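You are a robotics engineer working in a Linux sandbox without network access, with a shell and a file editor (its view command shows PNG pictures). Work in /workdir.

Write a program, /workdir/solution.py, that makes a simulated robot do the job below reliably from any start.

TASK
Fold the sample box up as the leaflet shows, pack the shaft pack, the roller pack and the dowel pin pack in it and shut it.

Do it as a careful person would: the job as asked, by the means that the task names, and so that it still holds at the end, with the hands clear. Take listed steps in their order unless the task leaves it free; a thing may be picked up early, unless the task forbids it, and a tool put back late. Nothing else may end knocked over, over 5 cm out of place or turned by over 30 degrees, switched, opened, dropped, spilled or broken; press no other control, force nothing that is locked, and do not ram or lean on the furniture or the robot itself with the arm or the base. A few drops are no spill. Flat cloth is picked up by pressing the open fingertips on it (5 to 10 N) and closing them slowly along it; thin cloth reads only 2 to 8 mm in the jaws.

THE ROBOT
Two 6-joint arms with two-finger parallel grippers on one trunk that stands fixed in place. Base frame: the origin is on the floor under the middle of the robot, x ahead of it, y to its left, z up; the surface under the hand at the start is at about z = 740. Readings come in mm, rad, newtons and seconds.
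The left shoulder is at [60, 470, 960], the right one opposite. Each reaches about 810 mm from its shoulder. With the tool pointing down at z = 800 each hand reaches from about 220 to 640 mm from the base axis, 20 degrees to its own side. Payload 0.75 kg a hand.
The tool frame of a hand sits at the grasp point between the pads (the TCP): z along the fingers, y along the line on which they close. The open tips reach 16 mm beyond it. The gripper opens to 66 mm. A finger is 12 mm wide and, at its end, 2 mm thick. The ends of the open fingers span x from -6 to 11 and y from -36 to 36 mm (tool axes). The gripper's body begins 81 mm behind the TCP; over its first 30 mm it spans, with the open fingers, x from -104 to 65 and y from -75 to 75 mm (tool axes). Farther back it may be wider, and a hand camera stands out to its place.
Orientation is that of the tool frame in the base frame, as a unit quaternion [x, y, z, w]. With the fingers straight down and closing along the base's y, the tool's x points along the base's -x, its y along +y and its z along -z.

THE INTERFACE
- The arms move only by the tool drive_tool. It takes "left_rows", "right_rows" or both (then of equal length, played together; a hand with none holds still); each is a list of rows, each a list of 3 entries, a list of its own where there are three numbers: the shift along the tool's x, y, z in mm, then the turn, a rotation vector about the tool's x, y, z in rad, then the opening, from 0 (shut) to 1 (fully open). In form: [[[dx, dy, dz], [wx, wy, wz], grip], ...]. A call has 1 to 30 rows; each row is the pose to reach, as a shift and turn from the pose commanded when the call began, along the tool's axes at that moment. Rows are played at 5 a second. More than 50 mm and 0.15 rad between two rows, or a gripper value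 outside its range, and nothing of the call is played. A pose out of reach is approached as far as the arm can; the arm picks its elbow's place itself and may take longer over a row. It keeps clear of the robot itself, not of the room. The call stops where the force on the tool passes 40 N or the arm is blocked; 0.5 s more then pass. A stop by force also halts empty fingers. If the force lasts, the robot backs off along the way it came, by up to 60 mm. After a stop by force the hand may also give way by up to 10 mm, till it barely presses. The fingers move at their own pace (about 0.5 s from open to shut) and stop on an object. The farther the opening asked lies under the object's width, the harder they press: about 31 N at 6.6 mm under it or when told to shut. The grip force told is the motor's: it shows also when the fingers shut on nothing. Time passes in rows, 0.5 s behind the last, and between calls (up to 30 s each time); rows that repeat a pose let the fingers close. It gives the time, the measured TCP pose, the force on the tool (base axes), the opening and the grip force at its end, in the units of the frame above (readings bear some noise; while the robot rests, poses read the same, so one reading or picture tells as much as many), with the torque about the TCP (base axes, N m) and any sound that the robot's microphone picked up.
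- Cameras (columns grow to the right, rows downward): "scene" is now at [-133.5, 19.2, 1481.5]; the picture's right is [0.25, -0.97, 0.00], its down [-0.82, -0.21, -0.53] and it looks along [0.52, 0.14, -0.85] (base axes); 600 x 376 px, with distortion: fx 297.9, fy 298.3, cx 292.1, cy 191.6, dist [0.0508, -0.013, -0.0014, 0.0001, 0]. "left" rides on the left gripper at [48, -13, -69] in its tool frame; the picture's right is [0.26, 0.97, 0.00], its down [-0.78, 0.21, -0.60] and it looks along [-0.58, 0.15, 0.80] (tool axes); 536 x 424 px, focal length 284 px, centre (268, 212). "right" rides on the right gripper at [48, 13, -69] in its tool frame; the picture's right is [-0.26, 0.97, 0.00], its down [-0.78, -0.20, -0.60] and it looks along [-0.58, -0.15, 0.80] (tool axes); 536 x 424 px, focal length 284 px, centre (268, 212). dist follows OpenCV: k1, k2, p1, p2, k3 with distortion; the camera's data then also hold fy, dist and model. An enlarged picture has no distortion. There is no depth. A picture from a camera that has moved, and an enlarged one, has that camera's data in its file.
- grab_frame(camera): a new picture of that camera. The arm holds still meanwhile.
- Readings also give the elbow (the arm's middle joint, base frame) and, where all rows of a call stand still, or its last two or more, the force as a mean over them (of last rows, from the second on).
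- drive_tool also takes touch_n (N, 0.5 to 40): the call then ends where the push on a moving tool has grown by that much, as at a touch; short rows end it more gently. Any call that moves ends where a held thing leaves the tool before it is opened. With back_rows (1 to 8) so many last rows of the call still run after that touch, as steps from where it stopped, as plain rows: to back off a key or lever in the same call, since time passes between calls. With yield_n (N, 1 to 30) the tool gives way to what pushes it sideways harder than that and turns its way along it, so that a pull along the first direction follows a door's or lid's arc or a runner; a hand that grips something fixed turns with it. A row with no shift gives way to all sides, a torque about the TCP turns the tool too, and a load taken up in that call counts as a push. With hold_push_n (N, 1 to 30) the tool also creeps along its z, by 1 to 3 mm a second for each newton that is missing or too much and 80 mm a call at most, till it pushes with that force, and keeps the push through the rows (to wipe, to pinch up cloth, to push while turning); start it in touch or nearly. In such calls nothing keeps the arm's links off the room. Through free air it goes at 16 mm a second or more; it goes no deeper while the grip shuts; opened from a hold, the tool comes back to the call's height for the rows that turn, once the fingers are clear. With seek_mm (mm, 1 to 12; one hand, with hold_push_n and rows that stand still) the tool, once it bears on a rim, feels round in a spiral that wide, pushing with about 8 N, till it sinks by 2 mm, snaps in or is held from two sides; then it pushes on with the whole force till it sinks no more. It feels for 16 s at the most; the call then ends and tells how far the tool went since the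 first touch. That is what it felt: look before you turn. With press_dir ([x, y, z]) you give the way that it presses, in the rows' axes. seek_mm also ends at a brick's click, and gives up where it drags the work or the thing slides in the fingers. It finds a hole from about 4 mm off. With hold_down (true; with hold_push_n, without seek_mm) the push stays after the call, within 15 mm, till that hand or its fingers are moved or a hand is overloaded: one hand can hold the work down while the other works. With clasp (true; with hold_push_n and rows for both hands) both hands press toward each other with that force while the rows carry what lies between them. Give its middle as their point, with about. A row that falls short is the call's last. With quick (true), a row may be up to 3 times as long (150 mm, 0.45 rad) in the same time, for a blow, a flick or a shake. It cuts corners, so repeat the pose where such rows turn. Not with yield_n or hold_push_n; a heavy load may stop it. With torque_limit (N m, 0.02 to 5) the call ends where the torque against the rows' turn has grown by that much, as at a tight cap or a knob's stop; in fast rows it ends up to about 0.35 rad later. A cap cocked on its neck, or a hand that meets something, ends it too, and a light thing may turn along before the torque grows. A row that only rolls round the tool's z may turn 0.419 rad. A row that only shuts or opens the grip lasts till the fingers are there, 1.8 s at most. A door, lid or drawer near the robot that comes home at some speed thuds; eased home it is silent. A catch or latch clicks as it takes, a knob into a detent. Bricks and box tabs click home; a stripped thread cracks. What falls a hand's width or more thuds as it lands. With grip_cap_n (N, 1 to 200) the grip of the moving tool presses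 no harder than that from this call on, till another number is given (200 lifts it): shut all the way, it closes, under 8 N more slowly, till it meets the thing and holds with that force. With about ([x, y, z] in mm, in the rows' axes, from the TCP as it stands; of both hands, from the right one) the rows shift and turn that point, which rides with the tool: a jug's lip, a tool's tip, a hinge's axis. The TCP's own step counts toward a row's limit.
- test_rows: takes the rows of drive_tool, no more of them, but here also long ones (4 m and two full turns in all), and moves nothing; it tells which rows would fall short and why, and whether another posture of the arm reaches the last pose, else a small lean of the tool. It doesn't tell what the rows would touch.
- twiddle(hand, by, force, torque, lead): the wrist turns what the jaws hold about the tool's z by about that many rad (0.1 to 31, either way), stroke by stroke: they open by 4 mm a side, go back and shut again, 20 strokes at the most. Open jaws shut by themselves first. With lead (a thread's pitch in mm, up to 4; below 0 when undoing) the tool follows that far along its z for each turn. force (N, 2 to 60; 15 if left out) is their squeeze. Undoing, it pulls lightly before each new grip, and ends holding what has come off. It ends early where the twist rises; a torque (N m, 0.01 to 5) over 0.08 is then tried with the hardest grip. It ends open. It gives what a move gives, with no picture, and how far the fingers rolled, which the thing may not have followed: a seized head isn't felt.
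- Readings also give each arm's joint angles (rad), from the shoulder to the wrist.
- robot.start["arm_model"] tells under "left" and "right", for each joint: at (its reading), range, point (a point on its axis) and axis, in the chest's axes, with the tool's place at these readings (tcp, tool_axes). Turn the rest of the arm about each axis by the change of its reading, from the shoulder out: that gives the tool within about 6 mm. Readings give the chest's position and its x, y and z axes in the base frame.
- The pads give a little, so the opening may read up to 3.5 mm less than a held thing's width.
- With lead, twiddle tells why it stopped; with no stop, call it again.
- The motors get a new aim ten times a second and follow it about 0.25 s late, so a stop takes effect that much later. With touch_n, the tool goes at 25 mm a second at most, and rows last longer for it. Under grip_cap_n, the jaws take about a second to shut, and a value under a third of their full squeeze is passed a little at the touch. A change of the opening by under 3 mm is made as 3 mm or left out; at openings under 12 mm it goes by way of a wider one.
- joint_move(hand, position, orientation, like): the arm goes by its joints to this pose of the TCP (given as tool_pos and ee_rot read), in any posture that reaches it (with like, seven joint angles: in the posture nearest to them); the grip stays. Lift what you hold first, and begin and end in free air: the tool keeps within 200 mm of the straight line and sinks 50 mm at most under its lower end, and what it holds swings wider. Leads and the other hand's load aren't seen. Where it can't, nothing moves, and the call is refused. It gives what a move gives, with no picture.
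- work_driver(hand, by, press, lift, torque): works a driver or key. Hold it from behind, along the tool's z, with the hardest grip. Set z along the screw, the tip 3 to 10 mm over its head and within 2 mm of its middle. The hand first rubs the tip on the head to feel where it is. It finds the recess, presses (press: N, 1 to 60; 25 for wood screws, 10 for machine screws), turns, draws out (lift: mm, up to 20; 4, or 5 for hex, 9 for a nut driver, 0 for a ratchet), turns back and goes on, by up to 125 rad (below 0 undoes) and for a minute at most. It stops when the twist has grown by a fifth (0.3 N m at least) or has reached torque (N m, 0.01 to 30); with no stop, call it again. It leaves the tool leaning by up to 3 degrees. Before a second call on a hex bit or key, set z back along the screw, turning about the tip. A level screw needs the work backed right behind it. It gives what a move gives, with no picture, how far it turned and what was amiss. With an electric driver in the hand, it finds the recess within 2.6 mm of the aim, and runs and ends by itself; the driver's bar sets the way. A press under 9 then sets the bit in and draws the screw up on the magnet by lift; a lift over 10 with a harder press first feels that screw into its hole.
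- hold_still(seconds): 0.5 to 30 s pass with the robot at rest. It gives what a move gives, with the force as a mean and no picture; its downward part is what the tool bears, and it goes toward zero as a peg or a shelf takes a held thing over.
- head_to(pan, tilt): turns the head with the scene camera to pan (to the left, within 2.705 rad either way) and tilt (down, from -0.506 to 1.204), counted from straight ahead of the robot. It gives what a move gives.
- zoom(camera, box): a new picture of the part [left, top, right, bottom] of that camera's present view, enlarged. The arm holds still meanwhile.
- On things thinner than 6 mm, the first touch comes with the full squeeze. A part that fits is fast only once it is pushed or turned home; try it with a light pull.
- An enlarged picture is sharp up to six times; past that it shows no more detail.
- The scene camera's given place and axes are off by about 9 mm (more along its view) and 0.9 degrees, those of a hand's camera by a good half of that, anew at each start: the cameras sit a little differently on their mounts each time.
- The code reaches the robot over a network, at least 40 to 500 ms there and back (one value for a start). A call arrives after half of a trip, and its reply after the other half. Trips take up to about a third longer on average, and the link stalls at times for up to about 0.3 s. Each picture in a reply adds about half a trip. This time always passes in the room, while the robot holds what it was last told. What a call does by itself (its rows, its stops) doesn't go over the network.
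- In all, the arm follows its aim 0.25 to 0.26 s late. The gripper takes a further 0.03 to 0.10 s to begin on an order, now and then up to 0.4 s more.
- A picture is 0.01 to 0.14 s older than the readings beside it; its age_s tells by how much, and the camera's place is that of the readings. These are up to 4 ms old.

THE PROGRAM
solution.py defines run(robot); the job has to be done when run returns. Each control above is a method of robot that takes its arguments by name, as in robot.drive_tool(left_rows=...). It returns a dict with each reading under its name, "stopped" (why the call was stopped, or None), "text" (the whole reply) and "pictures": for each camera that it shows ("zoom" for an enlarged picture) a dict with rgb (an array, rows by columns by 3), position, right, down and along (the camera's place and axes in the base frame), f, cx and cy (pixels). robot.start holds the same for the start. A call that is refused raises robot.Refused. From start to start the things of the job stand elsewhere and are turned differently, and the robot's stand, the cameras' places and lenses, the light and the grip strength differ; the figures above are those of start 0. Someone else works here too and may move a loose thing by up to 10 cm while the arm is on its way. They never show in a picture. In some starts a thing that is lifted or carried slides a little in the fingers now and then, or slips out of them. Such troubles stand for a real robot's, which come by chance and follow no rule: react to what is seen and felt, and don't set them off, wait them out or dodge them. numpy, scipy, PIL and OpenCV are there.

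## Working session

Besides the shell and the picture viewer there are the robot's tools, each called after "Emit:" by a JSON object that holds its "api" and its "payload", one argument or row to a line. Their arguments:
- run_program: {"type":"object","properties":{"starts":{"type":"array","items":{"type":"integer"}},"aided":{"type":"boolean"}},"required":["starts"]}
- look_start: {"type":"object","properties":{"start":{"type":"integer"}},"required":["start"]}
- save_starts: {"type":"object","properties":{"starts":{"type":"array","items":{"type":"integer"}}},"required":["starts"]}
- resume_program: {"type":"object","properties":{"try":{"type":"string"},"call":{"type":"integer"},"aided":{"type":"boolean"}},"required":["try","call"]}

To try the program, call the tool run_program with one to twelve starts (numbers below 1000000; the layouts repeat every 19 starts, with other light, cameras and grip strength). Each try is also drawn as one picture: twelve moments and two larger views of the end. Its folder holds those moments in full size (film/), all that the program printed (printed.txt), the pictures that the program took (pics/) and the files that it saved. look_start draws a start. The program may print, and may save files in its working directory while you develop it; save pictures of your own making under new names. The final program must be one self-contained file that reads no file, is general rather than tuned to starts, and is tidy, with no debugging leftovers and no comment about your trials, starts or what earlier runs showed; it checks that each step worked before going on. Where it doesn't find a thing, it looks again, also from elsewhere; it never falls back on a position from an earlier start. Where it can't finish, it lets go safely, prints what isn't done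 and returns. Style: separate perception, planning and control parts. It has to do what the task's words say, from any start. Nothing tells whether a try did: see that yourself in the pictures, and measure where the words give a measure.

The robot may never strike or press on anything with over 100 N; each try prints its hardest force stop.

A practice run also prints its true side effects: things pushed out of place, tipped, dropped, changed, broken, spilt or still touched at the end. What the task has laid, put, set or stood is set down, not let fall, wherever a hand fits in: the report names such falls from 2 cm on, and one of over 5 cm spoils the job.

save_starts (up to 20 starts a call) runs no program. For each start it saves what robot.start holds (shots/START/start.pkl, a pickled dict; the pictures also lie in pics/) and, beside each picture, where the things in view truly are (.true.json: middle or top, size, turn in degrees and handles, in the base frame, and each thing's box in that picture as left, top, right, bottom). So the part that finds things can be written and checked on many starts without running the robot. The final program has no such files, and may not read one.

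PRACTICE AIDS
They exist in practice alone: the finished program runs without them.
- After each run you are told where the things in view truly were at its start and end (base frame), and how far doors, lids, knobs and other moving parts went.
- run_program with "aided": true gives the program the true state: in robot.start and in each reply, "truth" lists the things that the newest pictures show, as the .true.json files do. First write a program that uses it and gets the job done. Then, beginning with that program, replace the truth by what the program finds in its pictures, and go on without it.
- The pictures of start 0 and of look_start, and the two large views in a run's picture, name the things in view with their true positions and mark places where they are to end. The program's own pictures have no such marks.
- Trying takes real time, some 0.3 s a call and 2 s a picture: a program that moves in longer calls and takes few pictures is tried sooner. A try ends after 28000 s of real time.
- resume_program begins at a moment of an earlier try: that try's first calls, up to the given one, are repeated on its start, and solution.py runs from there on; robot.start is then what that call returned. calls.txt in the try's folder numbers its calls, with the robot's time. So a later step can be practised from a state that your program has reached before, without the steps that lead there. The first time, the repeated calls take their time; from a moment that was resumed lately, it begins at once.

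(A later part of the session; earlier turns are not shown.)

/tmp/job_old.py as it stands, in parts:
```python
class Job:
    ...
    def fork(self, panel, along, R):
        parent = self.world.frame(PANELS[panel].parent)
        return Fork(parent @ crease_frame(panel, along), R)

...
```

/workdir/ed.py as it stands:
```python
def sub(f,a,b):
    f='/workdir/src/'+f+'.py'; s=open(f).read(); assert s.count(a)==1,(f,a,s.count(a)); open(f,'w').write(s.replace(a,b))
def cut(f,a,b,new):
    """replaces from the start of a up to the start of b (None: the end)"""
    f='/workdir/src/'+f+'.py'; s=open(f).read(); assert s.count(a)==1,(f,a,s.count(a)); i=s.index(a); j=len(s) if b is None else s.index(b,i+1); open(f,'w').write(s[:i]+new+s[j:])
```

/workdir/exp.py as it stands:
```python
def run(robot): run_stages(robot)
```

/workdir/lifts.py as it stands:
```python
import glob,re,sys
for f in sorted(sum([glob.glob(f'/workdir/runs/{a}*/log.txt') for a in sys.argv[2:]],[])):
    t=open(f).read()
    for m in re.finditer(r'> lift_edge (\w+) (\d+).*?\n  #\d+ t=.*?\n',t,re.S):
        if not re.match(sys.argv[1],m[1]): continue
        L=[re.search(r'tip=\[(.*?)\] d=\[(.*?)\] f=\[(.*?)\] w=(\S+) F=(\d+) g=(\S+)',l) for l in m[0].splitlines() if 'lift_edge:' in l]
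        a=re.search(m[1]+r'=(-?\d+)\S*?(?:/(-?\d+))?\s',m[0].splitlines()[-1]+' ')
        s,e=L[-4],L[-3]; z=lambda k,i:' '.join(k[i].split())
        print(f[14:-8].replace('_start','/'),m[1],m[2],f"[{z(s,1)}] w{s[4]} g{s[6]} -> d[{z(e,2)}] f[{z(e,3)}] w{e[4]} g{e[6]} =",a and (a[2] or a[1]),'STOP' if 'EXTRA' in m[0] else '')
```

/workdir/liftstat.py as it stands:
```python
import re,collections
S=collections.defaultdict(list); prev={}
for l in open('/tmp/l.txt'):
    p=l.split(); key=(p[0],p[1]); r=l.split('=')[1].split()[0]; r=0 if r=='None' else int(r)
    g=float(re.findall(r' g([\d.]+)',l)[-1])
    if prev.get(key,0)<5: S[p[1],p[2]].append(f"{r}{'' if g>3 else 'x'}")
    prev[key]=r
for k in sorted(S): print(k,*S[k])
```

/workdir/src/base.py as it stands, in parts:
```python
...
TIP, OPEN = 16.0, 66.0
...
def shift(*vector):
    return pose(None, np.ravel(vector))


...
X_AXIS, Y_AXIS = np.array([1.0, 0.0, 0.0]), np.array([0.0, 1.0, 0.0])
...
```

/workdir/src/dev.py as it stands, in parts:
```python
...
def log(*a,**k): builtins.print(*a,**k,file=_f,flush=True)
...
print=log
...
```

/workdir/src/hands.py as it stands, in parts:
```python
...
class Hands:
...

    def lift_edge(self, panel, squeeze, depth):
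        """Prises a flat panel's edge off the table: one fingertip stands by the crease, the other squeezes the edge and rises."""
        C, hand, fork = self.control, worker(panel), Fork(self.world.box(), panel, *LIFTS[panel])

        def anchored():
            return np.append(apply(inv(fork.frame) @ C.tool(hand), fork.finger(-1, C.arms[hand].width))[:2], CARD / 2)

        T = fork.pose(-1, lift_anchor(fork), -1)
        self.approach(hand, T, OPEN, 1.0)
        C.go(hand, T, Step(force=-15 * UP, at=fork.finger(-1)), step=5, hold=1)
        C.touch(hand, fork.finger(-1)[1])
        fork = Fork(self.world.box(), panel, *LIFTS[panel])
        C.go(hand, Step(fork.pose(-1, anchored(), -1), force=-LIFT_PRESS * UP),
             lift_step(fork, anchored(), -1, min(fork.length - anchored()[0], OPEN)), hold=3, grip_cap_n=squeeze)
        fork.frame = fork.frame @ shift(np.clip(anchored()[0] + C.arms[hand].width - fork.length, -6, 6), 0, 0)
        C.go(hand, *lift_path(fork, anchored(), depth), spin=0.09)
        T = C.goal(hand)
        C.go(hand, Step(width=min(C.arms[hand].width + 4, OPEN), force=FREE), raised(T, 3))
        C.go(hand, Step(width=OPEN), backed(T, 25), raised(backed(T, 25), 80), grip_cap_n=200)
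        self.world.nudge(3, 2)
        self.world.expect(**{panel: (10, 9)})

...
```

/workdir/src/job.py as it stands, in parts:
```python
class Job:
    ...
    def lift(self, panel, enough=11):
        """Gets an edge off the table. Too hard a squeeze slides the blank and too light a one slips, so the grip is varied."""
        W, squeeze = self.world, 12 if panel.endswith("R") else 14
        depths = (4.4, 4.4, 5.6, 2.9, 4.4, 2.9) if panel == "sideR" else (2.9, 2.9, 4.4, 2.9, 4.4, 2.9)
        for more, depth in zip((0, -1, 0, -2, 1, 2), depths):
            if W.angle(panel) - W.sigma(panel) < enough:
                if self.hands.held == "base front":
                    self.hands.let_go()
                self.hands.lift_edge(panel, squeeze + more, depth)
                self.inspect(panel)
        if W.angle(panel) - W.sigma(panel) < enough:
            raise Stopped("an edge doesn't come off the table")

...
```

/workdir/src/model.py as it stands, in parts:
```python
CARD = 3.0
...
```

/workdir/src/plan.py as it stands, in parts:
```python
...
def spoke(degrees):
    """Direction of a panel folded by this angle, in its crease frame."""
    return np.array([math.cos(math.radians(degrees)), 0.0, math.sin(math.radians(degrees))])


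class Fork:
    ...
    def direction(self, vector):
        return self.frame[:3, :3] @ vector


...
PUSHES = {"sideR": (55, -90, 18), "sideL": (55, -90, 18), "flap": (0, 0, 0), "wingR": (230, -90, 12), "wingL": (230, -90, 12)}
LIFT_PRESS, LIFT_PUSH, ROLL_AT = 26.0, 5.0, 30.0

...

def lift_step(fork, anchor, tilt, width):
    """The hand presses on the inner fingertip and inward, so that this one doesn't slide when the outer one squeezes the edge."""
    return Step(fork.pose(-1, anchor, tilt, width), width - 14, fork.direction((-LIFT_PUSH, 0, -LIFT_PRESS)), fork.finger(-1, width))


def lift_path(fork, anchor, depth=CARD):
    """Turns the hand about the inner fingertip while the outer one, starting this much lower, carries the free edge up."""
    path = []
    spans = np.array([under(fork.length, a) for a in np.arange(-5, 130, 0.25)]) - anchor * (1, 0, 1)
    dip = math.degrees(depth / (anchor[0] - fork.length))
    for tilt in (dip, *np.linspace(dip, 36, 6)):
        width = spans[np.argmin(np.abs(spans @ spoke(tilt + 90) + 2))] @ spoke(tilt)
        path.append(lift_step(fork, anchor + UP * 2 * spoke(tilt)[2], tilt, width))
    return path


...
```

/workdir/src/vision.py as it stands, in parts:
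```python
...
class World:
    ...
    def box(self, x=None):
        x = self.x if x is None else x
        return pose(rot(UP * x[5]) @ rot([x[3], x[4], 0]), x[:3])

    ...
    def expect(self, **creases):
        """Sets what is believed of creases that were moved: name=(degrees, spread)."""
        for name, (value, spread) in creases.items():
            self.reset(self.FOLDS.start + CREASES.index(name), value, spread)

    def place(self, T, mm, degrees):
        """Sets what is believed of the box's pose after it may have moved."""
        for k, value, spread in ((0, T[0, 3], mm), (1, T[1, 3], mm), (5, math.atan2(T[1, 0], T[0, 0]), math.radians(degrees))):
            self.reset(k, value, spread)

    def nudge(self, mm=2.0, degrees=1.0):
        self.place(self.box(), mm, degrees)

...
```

```bash
cd /workdir && cat src/dev.py | sed -n 1,147p; ls runs | tail -30
```

```text
import pickle, time, builtins, base64, zlib, traceback, sys, os
_f=open('log.txt','w')
def log(*a,**k): builtins.print(*a,**k,file=_f,flush=True)
np.set_printoptions(suppress=True,linewidth=200,precision=1)
TN={'left side':'sideL','right side':'sideR','left front ear':'earFL','right front ear':'earFR','left back ear':'earBL','right back ear':'earBR','front wall':'front','wall top':'top','inner wall':'inner','back wall':'back','lid':'lid','lid flap':'flap','left lid wing':'wingL','right lid wing':'wingR'}
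class Spy:
    def __init__(s,robot): s.r=robot; s.n=0; s.start=robot.start; s.Refused=robot.Refused; s.truth={}; s.fresh={}; s.t=0; s.note(robot.start)
    def note(s,r):
        s.t=r.get('clock',s.t)
        if r.get('pictures'):
            s.pic=r['pictures']
            if r.get('truth'): s.fresh={t['name'].replace('sample box ',''):t for t in r['truth']}; s.truth.update(s.fresh)
    def __getattr__(s,name):
        def f(**kw):
            try: r=getattr(s.r,name)(**kw)
            except Exception as e: log('   REFUSED',s.n,name,e); raise
            finally: s.n+=1
            s.note(r)
            ex=[(k,v) for k,v in r.items() if not k.startswith(('left_','right_','text','truth','chest','head','pictures','stopped','clock','left joints','right joints','stops so far','taken'))]
            if r.get('stopped'): ex.append(r['stopped'])
            if ex and name not in('zoom','test_rows'): log('   EXTRA',s.n,ex)
            return r
        return f
    def angles(s): return {TN[k]:v['now'] for k,v in s.fresh.items() if k in TN and 'now' in v}
    def tell(s):
        b=s.fresh.get('sample box',{})
        return f"{b.get('centre')} {b.get('yaw')} {b.get('tilt')} "+' '.join(f"{k}={v:.0f}" for k,v in s.angles().items() if abs(v)>0.5)
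def felt(C,h):
    a=C.arms[h]; qc=joints_near(h,a.command,a.q)
    if qc is None: return np.zeros(3)
    tau=(qc+lag(a.q,a.way)-a.q)*STIFFNESS; w=1/np.array([0.12,1.5,1.0,0.4,0.4,0.1])
    return np.linalg.lstsq(levers(h,a.q,a.step.at)*w[:,None],tau*w,rcond=None)[0]
def caller():
    f=sys._getframe(2)
    while f.f_code.co_name in('go','settle','g','play','travel','approach','wedge','press','rise','look','see_box','inspect'): f=f.f_back
    return f'{f.f_code.co_name}:{f.f_lineno}'
def show(C,tag,*hands):
    for h in hands or HANDS:
        a=C.arms[h];T=C.tool(h);Bi=inv(C.world.box());R=Bi[:3,:3]
        log(f"   .{C.robot.n} {tag} {h[0]} tip={apply(Bi@T,[0,0,TIP])} d={R@C.miss(h)} f={R@felt(C,h)} w={a.width} F={np.linalg.norm(a.force):.0f} g={C.reply.get(h+'_grasp_force')}")
def draw_fit(cam,T,angles,name=None,up=1):
    im=cv2.resize(cam.rgb,None,fx=up,fy=up,interpolation=cv2.INTER_CUBIC).copy()
    fr=fold(angles); idx,flat,px,*_=visible_rim(cam,T,fr)
    if len(idx):
        for p in px: cv2.circle(im,tuple(np.round((p+0.5)*up-0.5).astype(int).tolist()),1,(0,255,0),-1)
    cs,_=cv2.findContours(cv2.resize(cam.blocked,None,fx=up,fy=up),cv2.RETR_LIST,cv2.CHAIN_APPROX_SIMPLE); cv2.drawContours(im,cs,-1,(255,0,0),1)
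    if name: cv2.imwrite(name,im[:,:,::-1])
    return im
def world_state(W): return dict(vars(W),x=W.x.copy(),P=W.P.copy(),packs={n:dict(vars(p)) for n,p in W.packs.items()})
def set_world(W,st): vars(W).update(st); W.x=W.x.copy(); W.P=W.P.copy(); W.packs={n:Pack(**p) for n,p in st['packs'].items()}
def cam_state(cam): return {k:v for k,v in vars(cam).items() if k not in('smooth','brown')}
def cam_from(st):
    cam=Camera.__new__(Camera); vars(cam).update(st); cam.smooth=without_cast(cv2.GaussianBlur(cam.rgb.astype(np.float32),(0,0),0.7)); cam.brown=cam.smooth[...,0]-cam.smooth[...,2]; return cam
def wrap(cls,name):
    def deco(new):
        old=getattr(cls,name)
        def g(self,*a,**k): return new(old,self,*a,**k)
        setattr(cls,name,g)
    return deco
def instrument(spy):
    os.makedirs('d',exist_ok=True)
    @wrap(Control,'play')
    def g(old,C,paths,*a,**k):
        tag=caller()
        try: return old(C,paths,*a,**k)
        finally: show(C,tag,*paths)
    @wrap(Eyes,'picture')
    def g(old,E,*a,**k):
        cam=old(E,*a,**k); E.last=cam
        pickle.dump(dict(cam=cam_state(cam),world=world_state(E.world),truth=spy.fresh),open(f'd/{spy.n:04d}.pkl','wb'))
        return cam
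    @wrap(World,'see_box')
    def g(old,W,cam):
        fit=old(W,cam); t=spy.angles(); b=spy.fresh.get('sample box')
        draw_fit(cam,inv(W.box())@W.camera(cam),W.angles(),f'd/fit{spy.n:04d}.jpg')
        err=f"err={np.r_[W.x[:2]-b['centre'][:2],yaw_of(W.box())-b['yaw']]}" if b else ''
        log(f"  #{spy.n} t={spy.t:.0f} {caller()} {cam.hand or 'scene'}",'NOFIT' if fit is None else f"s={fit['score']:.2f} n={fit['count']:.0f} z={fit['surprise']:.0f}",np.r_[W.x[:2],yaw_of(W.box())],err,
            ' '.join(f"{k}={v:.0f}"+(f"~{W.sigma(k):.0f}" if W.sigma(k)>1.5 else '')+(f"/{t[k]:.0f}" if k in t and abs(t[k]-v)>2 else '') for k,v in W.angles().items() if abs(v)>1 or abs(t.get(k,0))>1))
        return fit
    @wrap(Eyes,'see_box')
    def g(old,E,*a,**k):
        r=old(E,*a,**k); W=E.world
        if MEND:
            bad={k:(v,2) for k,v in spy.angles().items() if abs(v-W.angle(k)-(W.angle('base') if k=='back' else 0))>12 and not(k=='back' and W.angle('base')>1)}
            if bad: log('  MENDED',bad); W.expect(**bad)
        return r
    @wrap(World,'guess_ear')
    def g(old,W,cam,ear):
        old(W,cam,ear); log(f'  guess {ear} {W.angle(ear)} /',spy.angles().get(ear))
    @wrap(World,'guess_shape')
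    def g(old,W,cam,shapes):
        a=W.angles(); old(W,cam,shapes)
        if a!=W.angles(): log('  RESHAPED',{k:(round(a[k]),round(v)) for k,v in W.angles().items() if v!=a[k]})
    @wrap(Eyes,'still_there')
    def g(old,E,name):
        r=old(E,name)
        if not r: log('  NOT THERE',name)
        return r
    @wrap(Eyes,'note_pack')
    def g(old,E,cam,name):
        p=old(E,cam,name); t=spy.fresh.get(name)
        log(f"  #{spy.n} {name} {cam.hand or 'scene'}",p and f"{np.r_[p.pose[:3,3],yaw_of(p.pose)]} m={p.match:.2f} seen={p.seen:.2f} h={p.size[2]}",
            (f"err={np.r_[p.pose[:2,3]-t['centre'][:2],(yaw_of(p.pose)-t['yaw']+90)%180-90]} z={t['centre'][2]}" if p else f"TRUE {t['centre']}") if t else '')
        return p
    @wrap(Eyes,'see_room')
    def g(old,E):
        old(E); log('  room',E.world.leaflet if E.world.leaflet is None else E.world.leaflet.ravel(),E.world.table_end)
    @wrap(Room,'stand')
    def g(old,R,stages):
        T,st=old(R,stages); log('  stand',np.r_[T[:2,3],yaw_of(T)],st,round(R.ease(T,st))); return T,st
    for name in ('drag','carry','lift_edge','push_over','fold_ear','curl_front','fold_knee','roll_front','seat_front','press_lid','flatten_top','raise_back','take_pack','lower_pack','withdraw','swing_lid','tuck_flap','leave_lid','hold','shove'):
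        def make(name):
            @wrap(Hands,name)
            def g(old,H,*a,**k):
                log(f'> {name}',*[np.r_[x[:3,3],bearing(-x[:,0]),np.degrees(np.arccos(np.clip(-x[2,2] if x[2,2]<0.9 else 1,-1,1)))] if isinstance(x,np.ndarray) else x for x in a],f'#{spy.n} t={spy.t:.0f}')
                r=old(H,*a,**k)
                if name in PEEK: spy.grab_frame(camera='scene'); log('  peek',spy.tell())
                if r is not None: log('  ->',r)
                return r
        make(name)
PEEK=()
MEND=False
print=log
def checkpoint(J,name):
    C=J.control
    st=dict(n=C.robot.n,name=name,world=world_state(J.world),arms={h:dict(vars(a),step=vars(a.step)) for h,a in C.arms.items()},clicks=C.clicks,held=J.hands.held,
            job={k:v for k,v in vars(J).items() if k not in('robot','world','control','room','eyes','hands')},scene=J.eyes.scene and dict(cam_state(J.eyes.scene),rgb=np.zeros((1,1,3),np.uint8),blocked=None))
    pickle.dump(st,open(f'ck_{name}.pkl','wb')); log(f'== checkpoint {name} call {C.robot.n} t={C.robot.t}')
def restore(J,blob):
    st=pickle.loads(zlib.decompress(base64.b64decode(blob))); C=J.control
    set_world(J.world,st['world']); C.robot.n=st['n']; vars(J).update(st['job']); C.clicks=st['clicks']; J.hands.held=st['held']; J.eyes.scene=cam_from(st['scene'])
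    for h,d in st['arms'].items(): vars(C.arms[h]).update(dict(d,step=Step(**d['step'])))
    return st['name']
def run_stages(robot,last=None):
    spy=Spy(robot); instrument(spy); J=Job(spy); done=restore(J,RESUME) if RESUME else None
    try:
        for f in J.steps().values():
            if done:
                if f.__name__==done: done=None
                continue
            J.attempt(f) if hasattr(J,'attempt') else f()
            checkpoint(J,f.__name__)
            if f.__name__==last: break
    except Exception:
        log(traceback.format_exc()); show(J.control,'fail')
    log('END',spy.t,spy.tell())
062_start53
062_start54
062_start55
062_start56
063_start28
063_start32
063_start39
063_start43
063_start46
063_start54
063_start55
063_start56
064_start28
064_start32
064_start43
064_start54
065_start28
065_start43
065_start46
065_start50
066_start57
066_start58
066_start59
066_start60
066_start61
066_start62
066_start63
066_start64
067_start62
068_start62
```

```bash
cd /workdir && grep -n -B3 -A22 "> lift_edge wingR" runs/063_start43/log.txt | cut -c1-260 | head -50
```

```text
400-   .412 hold:1690 r tip=[ -1.7 102.6  22.3] d=[-1.7  0.6  0.6] f=[ 1.8  2.  -0.5] w=1.2 F=13 g=0.0
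401-   .413 hold:1690 r tip=[ -0.7 103.3   8.8] d=[-0.7  1.3  2. ] f=[ -2.   -2.9 -16.9] w=1.2 F=24 g=0.1
402-  #415 t=631 hold:2116 left s=0.90 n=63 z=2 [389.7   5.8   8.1] err=[  6.7 -11.2   0.1] base=25 front=90 top=79 inner=101 back=0/23 flap=18 sideR=89 earBR=79/84 earFR=90 sideL=89 earBL=85~4 earFL=90
403:> lift_edge wingR 12 2.9 #415 t=631
404-   .416 lift_edge:1745 l tip=[ 46.7 234.1 104.8] d=[-1.4  0.9 -0.2] f=[ 0.6 -0.3 -0.1] w=66.0 F=6 g=0.1
405-   .418 lift_edge:1745 l tip=[109.5 230.5  16. ] d=[-0.8  1.4  0.9] f=[-0.5  0.3  0.9] w=66.0 F=4 g=0.0
406-   .419 lift_edge:1745 l tip=[107.1 231.   13.9] d=[-3.2  1.9 -1.2] f=[-0.3  0.2  2. ] w=66.0 F=9 g=0.1
407-   .420 lift_edge:1745 l tip=[110.8 229.3  14. ] d=[ 0.5  0.3 -1. ] f=[-0.6  0.1  1.5] w=66.0 F=9 g=0.0
408-   .421 lift_edge:1746 l tip=[109.4 230.3   1.6] d=[-0.9  1.3 -1.5] f=[ -1.4   0.8 -11.4] w=65.8 F=19 g=0.0
409-   .422 lift_edge:1749 l tip=[106.1 230.6   2.2] d=[-0.7  0.5 -0.9] f=[ -6.4   1.3 -21.9] w=58.8 F=24 g=10.2
410-   .423 lift_edge:1752 l tip=[ 90.3 228.2  15.5] d=[-8.1 -2.3 -5.2] f=[ -6.6   3.1 -19. ] w=37.6 F=23 g=0.1
411-   .424 lift_edge:1754 l tip=[ 97.8 231.9  21.7] d=[-0.6  1.4 -2. ] f=[-1.3  1.   2.2] w=41.6 F=7 g=0.1
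412-   .425 lift_edge:1755 l tip=[ 83.5 233.1 121.2] d=[-0.3 -0.   0.4] f=[ 0.5 -0.5  0.4] w=65.6 F=6 g=0.1
413-  #427 t=650 lift:2127 left s=0.89 n=60 z=1 [388.4   5.3   7.9] err=[  5.4 -11.7  -0.1] base=25 front=90 top=79 inner=101 back=0/23 flap=18 sideR=89 earBR=79/84 earFR=90 wingR=2 sideL=89 earBL=85~4 earFL=90
414:> lift_edge wingR 11 2.9 #427 t=650
415-   .428 lift_edge:1745 l tip=[ 48.  233.5 104.2] d=[-1.7  0.5 -0.8] f=[ 0.7 -0.4  0.2] w=65.6 F=5 g=0.0
416-   .430 lift_edge:1745 l tip=[109.4 229.7  15.7] d=[-0.9  0.6  0.6] f=[ 0.5 -0.6 -1.2] w=65.6 F=3 g=0.1
417-   .431 lift_edge:1745 l tip=[108.1 229.4  14.1] d=[-2.2  0.3 -0.9] f=[0.1 0.2 1.1] w=65.6 F=2 g=0.1
418-   .432 lift_edge:1745 l tip=[106.3 231.2  12.9] d=[-4.   2.2 -2.1] f=[ 1.3 -0.6 -1.1] w=65.6 F=8 g=0.0
419-   .433 lift_edge:1745 l tip=[110.9 231.1  13.8] d=[ 0.6  2.  -1.3] f=[-0.1 -0.2  1.2] w=65.6 F=9 g=0.1
420-   .434 lift_edge:1746 l tip=[110.5 230.6   1.9] d=[ 0.2  1.6 -1.2] f=[ -1.5   0.9 -11.3] w=65.4 F=20 g=0.1
421-   .435 lift_edge:1749 l tip=[106.6 231.    2.6] d=[-0.8  0.4 -0.5] f=[ -8.    2.5 -19.2] w=58.0 F=22 g=10.2
422-   .436 lift_edge:1752 l tip=[ 99.  230.5  20.8] d=[-0.1 -0.4  0.2] f=[ -6.1   0.7 -23.7] w=52.8 F=25 g=8.9
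423-   .437 lift_edge:1754 l tip=[ 99.7 231.   23.2] d=[ 0.7  0.1 -0.3] f=[-3.5  2.5  2.7] w=56.8 F=9 g=0.0
424-   .438 lift_edge:1755 l tip=[ 84.5 233.6 120.5] d=[ 0.1  0.  -0.2] f=[-1.3  1.   0.5] w=65.6 F=5 g=0.1
425-  #440 t=670 lift:2127 left s=0.88 n=59 z=1 [389.5   6.    8.6] err=[  5.5 -12.   -0.4] base=25 front=90 top=79 inner=101 back=0/23 flap=18 sideR=89 earBR=79/84 earFR=90 wingR=17~2/22 sideL=89 earBL=85~4 earFL=90
426-> push_over wingR 166.66666666666669 #440 t=670
427-   .441 push_over:1763 l tip=[ 49.4 232.6 105.8] d=[-1.5  1.2  0.8] f=[ 1.5 -1.4 -2.3] w=65.6 F=7 g=0.1
428-   .443 push_over:1763 l tip=[107.8 226.6  31.9] d=[0.  2.5 1.1] f=[-0.4 -0.2  1.4] w=65.6 F=4 g=0.1
429-   .444 push_over:1763 l tip=[105.2 223.5  31.4] d=[-2.6 -0.7  0.6] f=[-0.7  0.5  1.6] w=65.6 F=6 g=0.0
430-   .445 push_over:1763 l tip=[106.9 224.6  31.2] d=[-0.9  0.4  0.4] f=[ 0.7 -0.7  0. ] w=65.6 F=8 g=0.0
431-   .446 push_over:1764 l tip=[107.4 224.3   7. ] d=[-0.3  0.2  1.3] f=[ 0.9 -0.7 -2.2] w=65.6 F=4 g=0.0
432-   .447 push_over:1766 l tip=[ 27.7 224.2  13.4] d=[-0.1  0.1  1.7] f=[-0.2 -0.3 -2.9] w=65.8 F=7 g=0.2
433-   .448 push_over:1769 l tip=[ 26.7 224.3  11.1] d=[-1.1  0.2 -0.6] f=[-2.1  2.1 -1.5] w=66.0 F=8 g=0.8
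434-   .449 push_over:1774 l tip=[ 62.5 225.4 104.7] d=[-1.   1.3 -0.4] f=[-0.8  0.3  1.6] w=65.6 F=6 g=0.0
435-  #451 t=687 bend:2143 left s=0.84 n=61 z=4 [389.    7.6   8.3] err=[  5.  -10.4  -0.7] base=25 front=90 top=79 inner=101 back=0/23 flap=18 sideR=89 earBR=79/84 earFR=90 wingR=88 sideL=89 earBL=85~4 earFL=90
436-  stand [399.1 -76.6  -1.8] ['wingL', 'flap', 'packs', 'lid'] 16
```

```bash
cd /workdir && cat > slide.py <<'EOF'
import glob,re,sys,collections,numpy as np
S=collections.defaultdict(list)
def P(l):
    m=re.search(r'\[(.*?)\] err=\[(.*?)\]',l)
    if not m: return None
    a,b=(np.array(x.split(),float) for x in m.groups()); return a-b, float(re.search(r'z=(\d+)',l)[1]) if 'z=' in l else -1
for f in sorted(sum([glob.glob(f'/workdir/runs/{a}*/log.txt') for a in sys.argv[1:]],[])):
    last=None;cur=None
    for l in open(f):
        if l.startswith('> lift_edge'): cur=l.split('#')[0].split()[2:]
        if re.match(r'  #\d+ t=',l):
            p=P(l)
            if p is None: continue
            if cur and last is not None:
                d=p[0]-last; y=np.radians(last[2]); S[(cur[0],cur[3] if len(cur)>3 else 5)].append((d[0]*np.cos(y)+d[1]*np.sin(y),-d[0]*np.sin(y)+d[1]*np.cos(y),d[2],p[1]))
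            cur=None; last=p[0]
np.set_printoptions(precision=1,suppress=True)
for k in sorted(S,key=str):
    a=np.array(S[k]); print(k,len(a),'mean',a.mean(0),'sd',a.std(0),'max',np.abs(a).max(0))
EOF
python3 slide.py 062 063 064 065; python3 lifts.py . 062 063 064 065 > /tmp/l.txt; python3 liftstat.py
```

```text
('flap', 5) 28 mean [-0.  -0.   0.   1.8] sd [0.3 0.2 0.  0.9] max [1. 1. 0. 5.]
('inner', 5) 28 mean [-0.   0.   0.   1.4] sd [0.2 0.2 0.2 1. ] max [1. 1. 1. 4.]
('sideL', 5) 31 mean [ 3.4  1.  -0.1  2.7] sd [2.1 1.  0.3 2. ] max [10.  3.  1.  9.]
('sideR', 5) 51 mean [-10.4   0.4   0.4  12.8] sd [3.8 0.7 0.7 7.7] max [19.1  2.7  2.  32. ]
('wingL', 5) 34 mean [-0.1 -0.1 -0.   1.6] sd [0.3 0.3 0.  0.7] max [1. 1. 0. 3.]
('wingR', 5) 35 mean [0.1 0.  0.3 1.6] sd [0.3 0.5 0.5 0.5] max [1.1 1.  2.  2. ]
('flap', '14') 19 18 19 19 21 20 19 19 20 19 20 17 19 18 14x 18 19 19 20 18 20 18 18 18 19 18 19 19
('inner', '14') 14 14 14 13 14 14 13 14 12x 14 13 14 13 13 14 14 13 14 13 14 14 14 14 14 14x 14 12 14
('sideL', '14') 17 18 13 16 16 13x 16 14 15x 15 14x 13x 16 16 19x 18 13 10x 13x 11x 19 17 19 7x 17 19 14 17
('sideR', '10') 18
('sideR', '11') -2x 4x 19 -2x 1x 17 13 14
('sideR', '12') 14x -2x 4x 16x -2x 15 8x 16 7x 16 14 3x 11x -1x 9x 10x 14 5x 17 13 13 -1x 14 5x 3x 8x 0x 12x 15 16 15 3x
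('wingL', '12') 17x
('wingL', '13') 20 0x 19 18x
('wingL', '14') 21 0x 20 21 22 18x 0x 0x 20 18 15x 19 21 20 20 18 0x 21 20 21 17 21 20x 21 20 21 21 21 0x
('wingR', '11') 20 20 22 22 -1x
('wingR', '12') 21 0x 23 6x 21 21 20 21 21 21 20x 20 20 20 -1x 2x 22 21 20 18 21 20x 1x 20 21 -2x 20 22 19
```

```bash
cd /workdir && cat > e1.py <<'EOF'
from ed import *
sub('plan','LIFT_PRESS, LIFT_PUSH, ROLL_AT = 26.0, 5.0, 30.0','LIFT_PRESS, ROLL_AT = 26.0, 30.0')
sub('plan','def lift_step(fork, anchor, tilt, width):','def lift_step(fork, anchor, tilt, width, push):')
sub('plan','(-LIFT_PUSH, 0, -LIFT_PRESS)','(-push, 0, -LIFT_PRESS)')
sub('plan','def lift_path(fork, anchor, depth=CARD):','def lift_path(fork, anchor, depth=CARD, push=0.0):')
sub('plan','spoke(tilt)[2], tilt, width))','spoke(tilt)[2], tilt, width, push))')
sub('hands','def lift_edge(self, panel, squeeze, depth):','def lift_edge(self, panel, squeeze, depth, push):')
sub('hands','anchored()[0], OPEN)), hold=3','anchored()[0], OPEN), push), hold=3')
sub('hands','lift_path(fork, anchored(), depth)','lift_path(fork, anchored(), depth, push)')
sub('hands','''        self.world.nudge(3, 2)
        self.world.expect(**{panel: (10, 9)})''','''        slid = 0 if self.held else push + 2
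        self.world.place(shift(fork.direction(-slid * X_AXIS)) @ self.world.box(), max(slid, 3), 2)
        self.world.expect(**{panel: (10, 9)})''')
sub('job','''        W, squeeze = self.world, 12 if panel.endswith("R") else 14
''','''        W, (squeeze, first_push) = self.world, (12, 8) if panel.endswith("R") else (14, 7 if panel == "wingL" else 5)
''')
sub('job','for more, depth in zip((0, -1, 0, -2, 1, 2), depths):','for more, depth, push in zip((0, -1, 0, -2, 1, 2), depths, (first_push, 8, 9, 5, 9, 7)):')
sub('job','squeeze + more, depth)','squeeze + more, depth, push)')
EOF
PYTHONPATH=. python3 e1.py; awk '{r=$0; sub(/.*= /,"",r); if (r+0<5) print $1,$2}' /tmp/l.txt | sed 's/.*\///' | sort | uniq -c | sort -k1nr | head -20; ./mk exp.py
```

```text
      5 43 wingR
      4 43 sideR
      4 50 wingL
      2 43 wingL
      2 47 sideR
      2 55 sideR
      2 56 sideR
      1 28 sideR
      1 39 wingR
      1 50 sideR
      1 54 sideR
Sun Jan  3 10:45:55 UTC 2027
```

Emit:
{"api": "run_program", "payload": {
  "starts": [60,62,43,50,55,47,56,39],
  "aided": true
}}

```text
start 60: the program ran to its end; ended at 1009 s after 683 calls; force stops 3, the hardest at 45 N; side effects: none; picture: runs/069_start60/film.png
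truly, at the start (base frame, mm): sample box middle [385.0, 99.0, 741.0], turned -24.0 degrees; shaft pack middle [461.0, -165.0, 752.0], turned -92.0 degrees; sample box inside top [385.0, 101.0, 743.0], turned -24.0 degrees; roller pack middle [276.0, -150.0, 754.0], turned -6.0 degrees; dowel pin pack middle [228.0, -235.0, 750.0], turned -16.0 degrees; sample box front wall middle [341.0, 0.0, 741.0], turned to -0.0 degrees (shut 90.0, open 0.0); sample box left side middle [272.0, 149.0, 741.0], turned to 0.0 degrees (shut 90.0, open 0.0); sample box wall top middle [328.0, -27.0, 741.0], turned to -0.0 degrees (shut 90.0, open 0.0); sample box left front ear middle [229.0, 51.0, 741.0], turned to -0.0 degrees (shut 90.0, open 0.0); sample box inner wall middle [317.0, -54.0, 741.0], turned to -0.0 degrees (shut 90.0, open 0.0); sample box back wall middle [429.0, 198.0, 741.0], turned to -0.0 degrees (shut 90.0, open 0.0); sample box right side middle [497.0, 49.0, 741.0], turned to 0.0 degrees (shut 90.0, open 0.0); sample box left back ear middle [316.0, 248.0, 741.0], turned to 0.0 degrees (shut 90.0, open 0.0); sample box right front ear middle [453.0, -49.0, 741.0], turned to -0.0 degrees (shut 90.0, open 0.0); sample box right back ear middle [541.0, 148.0, 741.0], turned to 0.0 degrees (shut 90.0, open 0.0); sample box lid middle [471.0, 292.0, 741.0], turned to 0.0 degrees (shut 90.0, open 0.0)
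truly, at the end (base frame, mm): sample box middle [376.0, -51.0, 741.0], turned 6.0 degrees; dowel pin pack middle [409.0, -61.0, 753.0], turned 95.0 degrees
truly, parts that move: sample box front wall turns from 90 (shut) to 0 (open) degrees: -0 at the start, -0.1 to 90.5 on the way, 10.5 at the end; sample box left side turns from 90 (shut) to 0 (open) degrees: 0 at the start, 0 to 156.8 on the way, 88.8 at the end; sample box wall top turns from 90 (shut) to 0 (open) degrees: -0 at the start, -0.1 to 88.2 on the way, 47.2 at the end; sample box left front ear turns from 90 (shut) to 0 (open) degrees: -0 at the start, -67.6 to 160.8 on the way, 71.6 at the end; sample box inner wall turns from 90 (shut) to 0 (open) degrees: -0 at the start, -0 to 154.8 on the way, 82.9 at the end; sample box back wall turns from 90 (shut) to 0 (open) degrees: -0 at the start, -0.1 to 90.5 on the way, 87.3 at the end; sample box right side turns from 90 (shut) to 0 (open) degrees: 0 at the start, 0 to 161.4 on the way, 88.9 at the end; sample box left back ear turns from 90 (shut) to 0 (open) degrees: 0 at the start, -67.5 to 162.4 on the way, 89.4 at the end

start 62: the program ran to its end; ended at 1213 s after 688 calls; force stops 3, the hardest at 49 N; side effects: none; picture: runs/069_start62/film.png
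truly, at the start (base frame, mm): sample box middle [344.0, 237.0, 741.0], turned 10.0 degrees; shaft pack middle [411.0, -79.0, 752.0], turned -54.0 degrees; sample box inside top [343.0, 239.0, 743.0], turned 10.0 degrees; roller pack middle [259.0, -85.0, 754.0], turned -133.0 degrees; dowel pin pack middle [251.0, -273.0, 750.0], turned -162.0 degrees; sample box front wall middle [362.0, 130.0, 741.0], turned to -0.0 degrees (shut 90.0, open 0.0); sample box back wall middle [325.0, 344.0, 741.0], turned to -0.0 degrees (shut 90.0, open 0.0); sample box left side middle [222.0, 216.0, 741.0], turned to 0.0 degrees (shut 90.0, open 0.0); sample box right side middle [465.0, 258.0, 741.0], turned to 0.0 degrees (shut 90.0, open 0.0); sample box wall top middle [367.0, 101.0, 741.0], turned to -0.0 degrees (shut 90.0, open 0.0); sample box left front ear middle [240.0, 110.0, 741.0], turned to -0.0 degrees (shut 90.0, open 0.0); sample box inner wall middle [372.0, 72.0, 741.0], turned to -0.0 degrees (shut 90.0, open 0.0); sample box right front ear middle [483.0, 152.0, 741.0], turned to -0.0 degrees (shut 90.0, open 0.0); sample box left back ear middle [204.0, 322.0, 741.0], turned to 0.0 degrees (shut 90.0, open 0.0); leaflet middle [606.0, 296.0, 873.0], turned -83.0 degrees; sample box right back ear middle [447.0, 364.0, 741.0], turned to 0.0 degrees (shut 90.0, open 0.0)
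truly, at the end (base frame, mm): sample box middle [421.0, -92.0, 741.0], turned 6.0 degrees; dowel pin pack middle [452.0, -105.0, 753.0], turned -84.0 degrees
truly, parts that move: sample box front wall turns from 90 (shut) to 0 (open) degrees: -0 at the start, -0.1 to 90.5 on the way, 89.5 at the end; sample box back wall turns from 90 (shut) to 0 (open) degrees: -0 at the start, -0.5 to 90.5 on the way, 89.2 at the end; sample box left side turns from 90 (shut) to 0 (open) degrees: 0 at the start, 0 to 153.8 on the way, 89.5 at the end; sample box right side turns from 90 (shut) to 0 (open) degrees: 0 at the start, 0 to 160 on the way, 89.5 at the end; sample box wall top turns from 90 (shut) to 0 (open) degrees: -0 at the start, -0.3 to 88.1 on the way, 85.7 at the end; sample box left front ear turns from 90 (shut) to 0 (open) degrees: -0 at the start, -49.2 to 159.6 on the way, 89.6 at the end; sample box inner wall turns from 90 (shut) to 0 (open) degrees: -0 at the start, -0 to 154.7 on the way, 93.5 at the end; sample box right front ear turns from 90 (shut) to 0 (open) degrees: -0 at the start, -74.6 to 157.5 on the way, 89.6 at the end

start 43: the program ran to its end; ended at 964 s after 640 calls; force stops 1, the hardest at 40 N; side effects: none; picture: runs/069_start43/film.png
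truly, at the start (base frame, mm): sample box middle [344.0, 237.0, 741.0], turned 10.0 degrees; shaft pack middle [411.0, -79.0, 752.0], turned -54.0 degrees; sample box inside top [343.0, 239.0, 743.0], turned 10.0 degrees; roller pack middle [259.0, -85.0, 754.0], turned -133.0 degrees; dowel pin pack middle [251.0, -273.0, 750.0], turned -162.0 degrees; leaflet middle [606.0, 296.0, 873.0], turned -83.0 degrees; sample box right side middle [465.0, 258.0, 741.0], turned to 0.0 degrees (shut 90.0, open 0.0); sample box right back ear middle [447.0, 364.0, 741.0], turned to 0.0 degrees (shut 90.0, open 0.0); sample box back wall middle [325.0, 344.0, 741.0], turned to -0.0 degrees (shut 90.0, open 0.0); sample box right front ear middle [483.0, 152.0, 741.0], turned to -0.0 degrees (shut 90.0, open 0.0); sample box front wall middle [362.0, 130.0, 741.0], turned to -0.0 degrees (shut 90.0, open 0.0); sample box wall top middle [367.0, 101.0, 741.0], turned to -0.0 degrees (shut 90.0, open 0.0); sample box right lid wing middle [418.0, 467.0, 741.0], turned to 0.0 degrees (shut 90.0, open 0.0); sample box inner wall middle [372.0, 72.0, 741.0], turned to -0.0 degrees (shut 90.0, open 0.0); sample box lid middle [308.0, 445.0, 741.0], turned to 0.0 degrees (shut 90.0, open 0.0); sample box left side middle [222.0, 216.0, 741.0], turned to 0.0 degrees (shut 90.0, open 0.0)
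truly, at the end (base frame, mm): sample box middle [445.0, -107.0, 741.0], turned 10.0 degrees; dowel pin pack middle [477.0, -115.0, 753.0], turned -80.0 degrees
truly, parts that move: sample box right side turns from 90 (shut) to 0 (open) degrees: 0 at the start, 0 to 160.4 on the way, 89.5 at the end; sample box right back ear turns from 90 (shut) to 0 (open) degrees: 0 at the start, -72.4 to 161.5 on the way, 90.2 at the end; sample box back wall turns from 90 (shut) to 0 (open) degrees: -0 at the start, -0.7 to 90.5 on the way, 89.9 at the end; sample box right front ear turns from 90 (shut) to 0 (open) degrees: -0 at the start, -75.8 to 160.5 on the way, 89.6 at the end; sample box front wall turns from 90 (shut) to 0 (open) degrees: -0 at the start, -0.1 to 90.5 on the way, 89.6 at the end; sample box wall top turns from 90 (shut) to 0 (open) degrees: -0 at the start, -0.3 to 88.4 on the way, 79.2 at the end; sample box right lid wing turns from 90 (shut) to 0 (open) degrees: 0 at the start, 0 to 168.6 on the way, 89.2 at the end; sample box inner wall turns from 90 (shut) to 0 (open) degrees: -0 at the start, -0 to 154.8 on the way, 99.9 at the end

start 50: the program ran to its end; ended at 990 s after 604 calls; force stops 4, the hardest at 43 N; side effects: none; picture: runs/069_start50/film.png
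truly, at the start (base frame, mm): sample box middle [347.0, 155.0, 741.0], turned -19.0 degrees; shaft pack middle [289.0, -106.0, 752.0], turned 24.0 degrees; sample box inside top [348.0, 157.0, 743.0], turned -19.0 degrees; roller pack middle [338.0, -238.0, 754.0], turned 174.0 degrees; dowel pin pack middle [514.0, -202.0, 750.0], turned 32.0 degrees; sample box front wall middle [313.0, 53.0, 741.0], turned to -0.0 degrees (shut 90.0, open 0.0); sample box left side middle [231.0, 194.0, 741.0], turned to 0.0 degrees (shut 90.0, open 0.0); sample box wall top middle [303.0, 24.0, 741.0], turned to -0.0 degrees (shut 90.0, open 0.0); sample box back wall middle [382.0, 258.0, 741.0], turned to -0.0 degrees (shut 90.0, open 0.0); sample box inner wall middle [294.0, -4.0, 741.0], turned to -0.0 degrees (shut 90.0, open 0.0); sample box right side middle [464.0, 116.0, 741.0], turned to 0.0 degrees (shut 90.0, open 0.0); sample box right front ear middle [430.0, 14.0, 741.0], turned to -0.0 degrees (shut 90.0, open 0.0); sample box left back ear middle [265.0, 296.0, 741.0], turned to 0.0 degrees (shut 90.0, open 0.0); sample box right back ear middle [498.0, 218.0, 741.0], turned to 0.0 degrees (shut 90.0, open 0.0); sample box lid middle [415.0, 355.0, 741.0], turned to 0.0 degrees (shut 90.0, open 0.0); sample box left lid wing middle [309.0, 394.0, 741.0], turned to 0.0 degrees (shut 90.0, open 0.0)
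truly, at the end (base frame, mm): sample box middle [404.0, -85.0, 741.0], turned -1.0 degrees; shaft pack middle [402.0, -39.0, 755.0], turned -1.0 degrees
truly, parts that move: sample box front wall turns from 90 (shut) to 0 (open) degrees: -0 at the start, -0.1 to 90.6 on the way, 89.5 at the end; sample box left side turns from 90 (shut) to 0 (open) degrees: 0 at the start, 0 to 152.3 on the way, 89.5 at the end; sample box wall top turns from 90 (shut) to 0 (open) degrees: -0 at the start, -0.3 to 87.6 on the way, 85 at the end; sample box back wall turns from 90 (shut) to 0 (open) degrees: -0 at the start, -0.2 to 90.5 on the way, 90.3 at the end; sample box inner wall turns from 90 (shut) to 0 (open) degrees: -0 at the start, -0 to 154.8 on the way, 94.2 at the end; sample box right side turns from 90 (shut) to 0 (open) degrees: 0 at the start, 0 to 159.9 on the way, 89.5 at the end; sample box right front ear turns from 90 (shut) to 0 (open) degrees: -0 at the start, -74.3 to 160.6 on the way, 89.6 at the end; sample box left back ear turns from 90 (shut) to 0 (open) degrees: 0 at the start, -49.6 to 160.4 on the way, 90 at the end

start 55: the program ran to its end; ended at 928 s after 579 calls; force stops 2, the hardest at 40 N; side effects: none; picture: runs/069_start55/film.png
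truly, at the start (base frame, mm): sample box middle [293.0, 161.0, 741.0], turned -2.0 degrees; shaft pack middle [357.0, -91.0, 752.0], turned -2.0 degrees; sample box inside top [293.0, 163.0, 743.0], turned -2.0 degrees; roller pack middle [471.0, -175.0, 754.0], turned -77.0 degrees; dowel pin pack middle [371.0, -287.0, 750.0], turned 67.0 degrees; sample box front wall middle [290.0, 53.0, 741.0], turned to -0.0 degrees (shut 90.0, open 0.0); sample box right side middle [416.0, 158.0, 741.0], turned to 0.0 degrees (shut 90.0, open 0.0); sample box wall top middle [289.0, 23.0, 741.0], turned to -0.0 degrees (shut 90.0, open 0.0); sample box inner wall middle [288.0, -6.0, 741.0], turned to -0.0 degrees (shut 90.0, open 0.0); sample box right front ear middle [413.0, 50.0, 741.0], turned to -0.0 degrees (shut 90.0, open 0.0); sample box back wall middle [296.0, 270.0, 741.0], turned to -0.0 degrees (shut 90.0, open 0.0); sample box right back ear middle [419.0, 265.0, 741.0], turned to 0.0 degrees (shut 90.0, open 0.0); sample box lid middle [299.0, 372.0, 741.0], turned to 0.0 degrees (shut 90.0, open 0.0); sample box right lid wing middle [411.0, 373.0, 741.0], turned to 0.0 degrees (shut 90.0, open 0.0); sample box left lid wing middle [186.0, 379.0, 741.0], turned to 0.0 degrees (shut 90.0, open 0.0)
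truly, at the end (base frame, mm): sample box middle [396.0, -75.0, 741.0], turned -4.0 degrees; shaft pack middle [402.0, -29.0, 755.0], turned -4.0 degrees
truly, parts that move: sample box front wall turns from 90 (shut) to 0 (open) degrees: -0 at the start, -0.1 to 90.5 on the way, 89.5 at the end; sample box right side turns from 90 (shut) to 0 (open) degrees: 0 at the start, 0 to 160 on the way, 89.5 at the end; sample box wall top turns from 90 (shut) to 0 (open) degrees: -0 at the start, -0.5 to 88 on the way, 84.7 at the end; sample box inner wall turns from 90 (shut) to 0 (open) degrees: -0 at the start, -0 to 154.8 on the way, 94.5 at the end; sample box right front ear turns from 90 (shut) to 0 (open) degrees: -0 at the start, -74.5 to 161.3 on the way, 89.6 at the end; sample box back wall turns from 90 (shut) to 0 (open) degrees: -0 at the start, -0.1 to 90.5 on the way, 87.7 at the end; sample box right back ear turns from 90 (shut) to 0 (open) degrees: 0 at the start, -72.6 to 160.2 on the way, 90 at the end; sample box lid turns from 90 (shut) to 0 (open) degrees: 0 at the start, -2.2 to 93 on the way, 93 at the end

start 47: the program ran to its end; ended at 953 s after 637 calls; force stops 3, the hardest at 47 N; side effects: none; picture: runs/069_start47/film.png
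truly, at the start (base frame, mm): sample box middle [449.0, 279.0, 741.0], turned 33.0 degrees; shaft pack middle [280.0, -40.0, 752.0], turned 128.0 degrees; sample box inside top [449.0, 280.0, 743.0], turned 33.0 degrees; roller pack middle [406.0, -105.0, 754.0], turned 97.0 degrees; dowel pin pack middle [515.0, -56.0, 750.0], turned -139.0 degrees; sample box back wall middle [390.0, 369.0, 741.0], turned to -0.0 degrees (shut 90.0, open 0.0); sample box left back ear middle [288.0, 301.0, 741.0], turned to 0.0 degrees (shut 90.0, open 0.0); sample box left side middle [346.0, 211.0, 741.0], turned to 0.0 degrees (shut 90.0, open 0.0); sample box lid middle [334.0, 455.0, 741.0], turned to 0.0 degrees (shut 90.0, open 0.0); sample box left lid wing middle [238.0, 397.0, 741.0], turned to 0.0 degrees (shut 90.0, open 0.0); sample box right back ear middle [494.0, 436.0, 741.0], turned to 0.0 degrees (shut 90.0, open 0.0); sample box right side middle [553.0, 346.0, 741.0], turned to 0.0 degrees (shut 90.0, open 0.0); sample box front wall middle [509.0, 188.0, 741.0], turned to -0.0 degrees (shut 90.0, open 0.0); sample box left front ear middle [405.0, 121.0, 741.0], turned to -0.0 degrees (shut 90.0, open 0.0); sample box right lid wing middle [426.0, 520.0, 741.0], turned to 0.0 degrees (shut 90.0, open 0.0); sample box wall top middle [525.0, 163.0, 741.0], turned to -0.0 degrees (shut 90.0, open 0.0)
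truly, at the end (base frame, mm): sample box middle [388.0, -69.0, 741.0], turned -3.0 degrees
truly, parts that move: sample box back wall turns from 90 (shut) to 0 (open) degrees: -0 at the start, -0.3 to 90.5 on the way, 90.3 at the end; sample box left back ear turns from 90 (shut) to 0 (open) degrees: 0 at the start, -72.5 to 159.2 on the way, 90 at the end; sample box left side turns from 90 (shut) to 0 (open) degrees: 0 at the start, 0 to 161.1 on the way, 89.5 at the end; sample box lid turns from 90 (shut) to 0 (open) degrees: 0 at the start, -1.9 to 92.2 on the way, 92.2 at the end; sample box left lid wing turns from 90 (shut) to 0 (open) degrees: 0 at the start, 0 to 171.5 on the way, 93.4 at the end; sample box right back ear turns from 90 (shut) to 0 (open) degrees: 0 at the start, -73.1 to 159.8 on the way, 90 at the end; sample box right side turns from 90 (shut) to 0 (open) degrees: 0 at the start, 0 to 160.9 on the way, 89.5 at the end; sample box front wall turns from 90 (shut) to 0 (open) degrees: -0 at the start, -0.1 to 90.6 on the way, 89.5 at the end

start 56: the program ran to its end; ended at 1147 s after 682 calls; force stops 6, the hardest at 41 N; side effects: none; picture: runs/069_start56/film.png
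truly, at the start (base frame, mm): sample box middle [320.0, 309.0, 741.0], turned 11.0 degrees; shaft pack middle [296.0, 48.0, 752.0], turned 21.0 degrees; sample box inside top [319.0, 311.0, 743.0], turned 11.0 degrees; roller pack middle [370.0, -101.0, 754.0], turned -104.0 degrees; dowel pin pack middle [457.0, 37.0, 750.0], turned 105.0 degrees; sample box inner wall middle [350.0, 144.0, 741.0], turned to -0.0 degrees (shut 90.0, open 0.0); sample box wall top middle [345.0, 173.0, 741.0], turned to -0.0 degrees (shut 90.0, open 0.0); sample box left front ear middle [218.0, 181.0, 741.0], turned to -0.0 degrees (shut 90.0, open 0.0); sample box front wall middle [340.0, 203.0, 741.0], turned to -0.0 degrees (shut 90.0, open 0.0); sample box right back ear middle [421.0, 437.0, 741.0], turned to 0.0 degrees (shut 90.0, open 0.0); sample box back wall middle [300.0, 415.0, 741.0], turned to -0.0 degrees (shut 90.0, open 0.0); sample box right front ear middle [460.0, 226.0, 741.0], turned to -0.0 degrees (shut 90.0, open 0.0); sample box right side middle [441.0, 332.0, 741.0], turned to 0.0 degrees (shut 90.0, open 0.0); sample box right lid wing middle [391.0, 541.0, 741.0], turned to 0.0 degrees (shut 90.0, open 0.0); sample box left side middle [199.0, 286.0, 741.0], turned to 0.0 degrees (shut 90.0, open 0.0); sample box lid middle [281.0, 517.0, 741.0], turned to 0.0 degrees (shut 90.0, open 0.0)
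truly, at the end (base frame, mm): sample box middle [394.0, -84.0, 741.0], turned -3.0 degrees; shaft pack middle [396.0, -38.0, 755.0], turned -3.0 degrees; dowel pin pack middle [424.0, -102.0, 753.0], turned 87.0 degrees; new wheel middle [480.0, -800.0, 756.0], turned -78.0 degrees
truly, parts that move: sample box inner wall turns from 90 (shut) to 0 (open) degrees: -0 at the start, -0 to 154.9 on the way, 94.6 at the end; sample box wall top turns from 90 (shut) to 0 (open) degrees: -0 at the start, -0.2 to 87.8 on the way, 84.6 at the end; sample box left front ear turns from 90 (shut) to 0 (open) degrees: -0 at the start, -63.8 to 163.1 on the way, 89.6 at the end; sample box front wall turns from 90 (shut) to 0 (open) degrees: -0 at the start, -0.1 to 90.5 on the way, 89.5 at the end; sample box right back ear turns from 90 (shut) to 0 (open) degrees: 0 at the start, -73.3 to 163.3 on the way, 90 at the end; sample box back wall turns from 90 (shut) to 0 (open) degrees: -0 at the start, -0.1 to 90.5 on the way, 87.6 at the end; sample box right front ear turns from 90 (shut) to 0 (open) degrees: -0 at the start, -75.1 to 158.4 on the way, 89.6 at the end; sample box right side turns from 90 (shut) to 0 (open) degrees: 0 at the start, 0 to 160.2 on the way, 89.5 at the end

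start 39: the program ran to its end; ended at 1059 s after 621 calls; force stops 3, the hardest at 42 N; side effects: none; picture: runs/069_start39/film.png
truly, at the start (base frame, mm): sample box middle [453.0, 269.0, 741.0], turned 35.0 degrees; shaft pack middle [418.0, 27.0, 752.0], turned -8.0 degrees; sample box inside top [452.0, 271.0, 743.0], turned 35.0 degrees; roller pack middle [251.0, -64.0, 754.0], turned -20.0 degrees; dowel pin pack middle [434.0, -85.0, 750.0], turned -27.0 degrees; sample box back wall middle [391.0, 358.0, 741.0], turned to 0.0 degrees (shut 90.0, open 0.0); sample box left back ear middle [291.0, 287.0, 741.0], turned to 0.0 degrees (shut 90.0, open 0.0); sample box lid middle [332.0, 442.0, 741.0], turned to -0.0 degrees (shut 90.0, open 0.0); sample box left side middle [352.0, 199.0, 741.0], turned to -0.0 degrees (shut 90.0, open 0.0); sample box right back ear middle [492.0, 428.0, 741.0], turned to 0.0 degrees (shut 90.0, open 0.0); sample box left lid wing middle [238.0, 380.0, 741.0], turned to 0.0 degrees (shut 90.0, open 0.0); sample box right side middle [554.0, 340.0, 741.0], turned to 0.0 degrees (shut 90.0, open 0.0); sample box right lid wing middle [422.0, 510.0, 741.0], turned to 0.0 degrees (shut 90.0, open 0.0); sample box front wall middle [516.0, 181.0, 742.0], turned to -0.0 degrees (shut 90.0, open 0.0); sample box left front ear middle [414.0, 111.0, 742.0], turned to -0.0 degrees (shut 90.0, open 0.0); sample box wall top middle [533.0, 156.0, 741.0], turned to 0.0 degrees (shut 90.0, open 0.0)
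truly, at the end (base frame, mm): sample box middle [404.0, -85.0, 741.0], turned -2.0 degrees; roller pack middle [369.0, -96.0, 757.0], turned 88.0 degrees
truly, parts that move: sample box back wall turns from 90 (shut) to 0 (open) degrees: 0 at the start, -0.1 to 90.5 on the way, 87.7 at the end; sample box left back ear turns from 90 (shut) to 0 (open) degrees: 0 at the start, -49.7 to 159.9 on the way, 89.7 at the end; sample box lid turns from 90 (shut) to 0 (open) degrees: -0 at the start, -1.9 to 93.6 on the way, 93.5 at the end; sample box left side turns from 90 (shut) to 0 (open) degrees: -0 at the start, -0 to 152.3 on the way, 89.6 at the end; sample box right back ear turns from 90 (shut) to 0 (open) degrees: 0 at the start, -72.6 to 159 on the way, 89.7 at the end; sample box left lid wing turns from 90 (shut) to 0 (open) degrees: 0 at the start, 0 to 172 on the way, 95.7 at the end; sample box right side turns from 90 (shut) to 0 (open) degrees: 0 at the start, 0 to 160.1 on the way, 89.6 at the end; sample box right lid wing turns from 90 (shut) to 0 (open) degrees: 0 at the start, 0 to 172 on the way, 97.8 at the end
```

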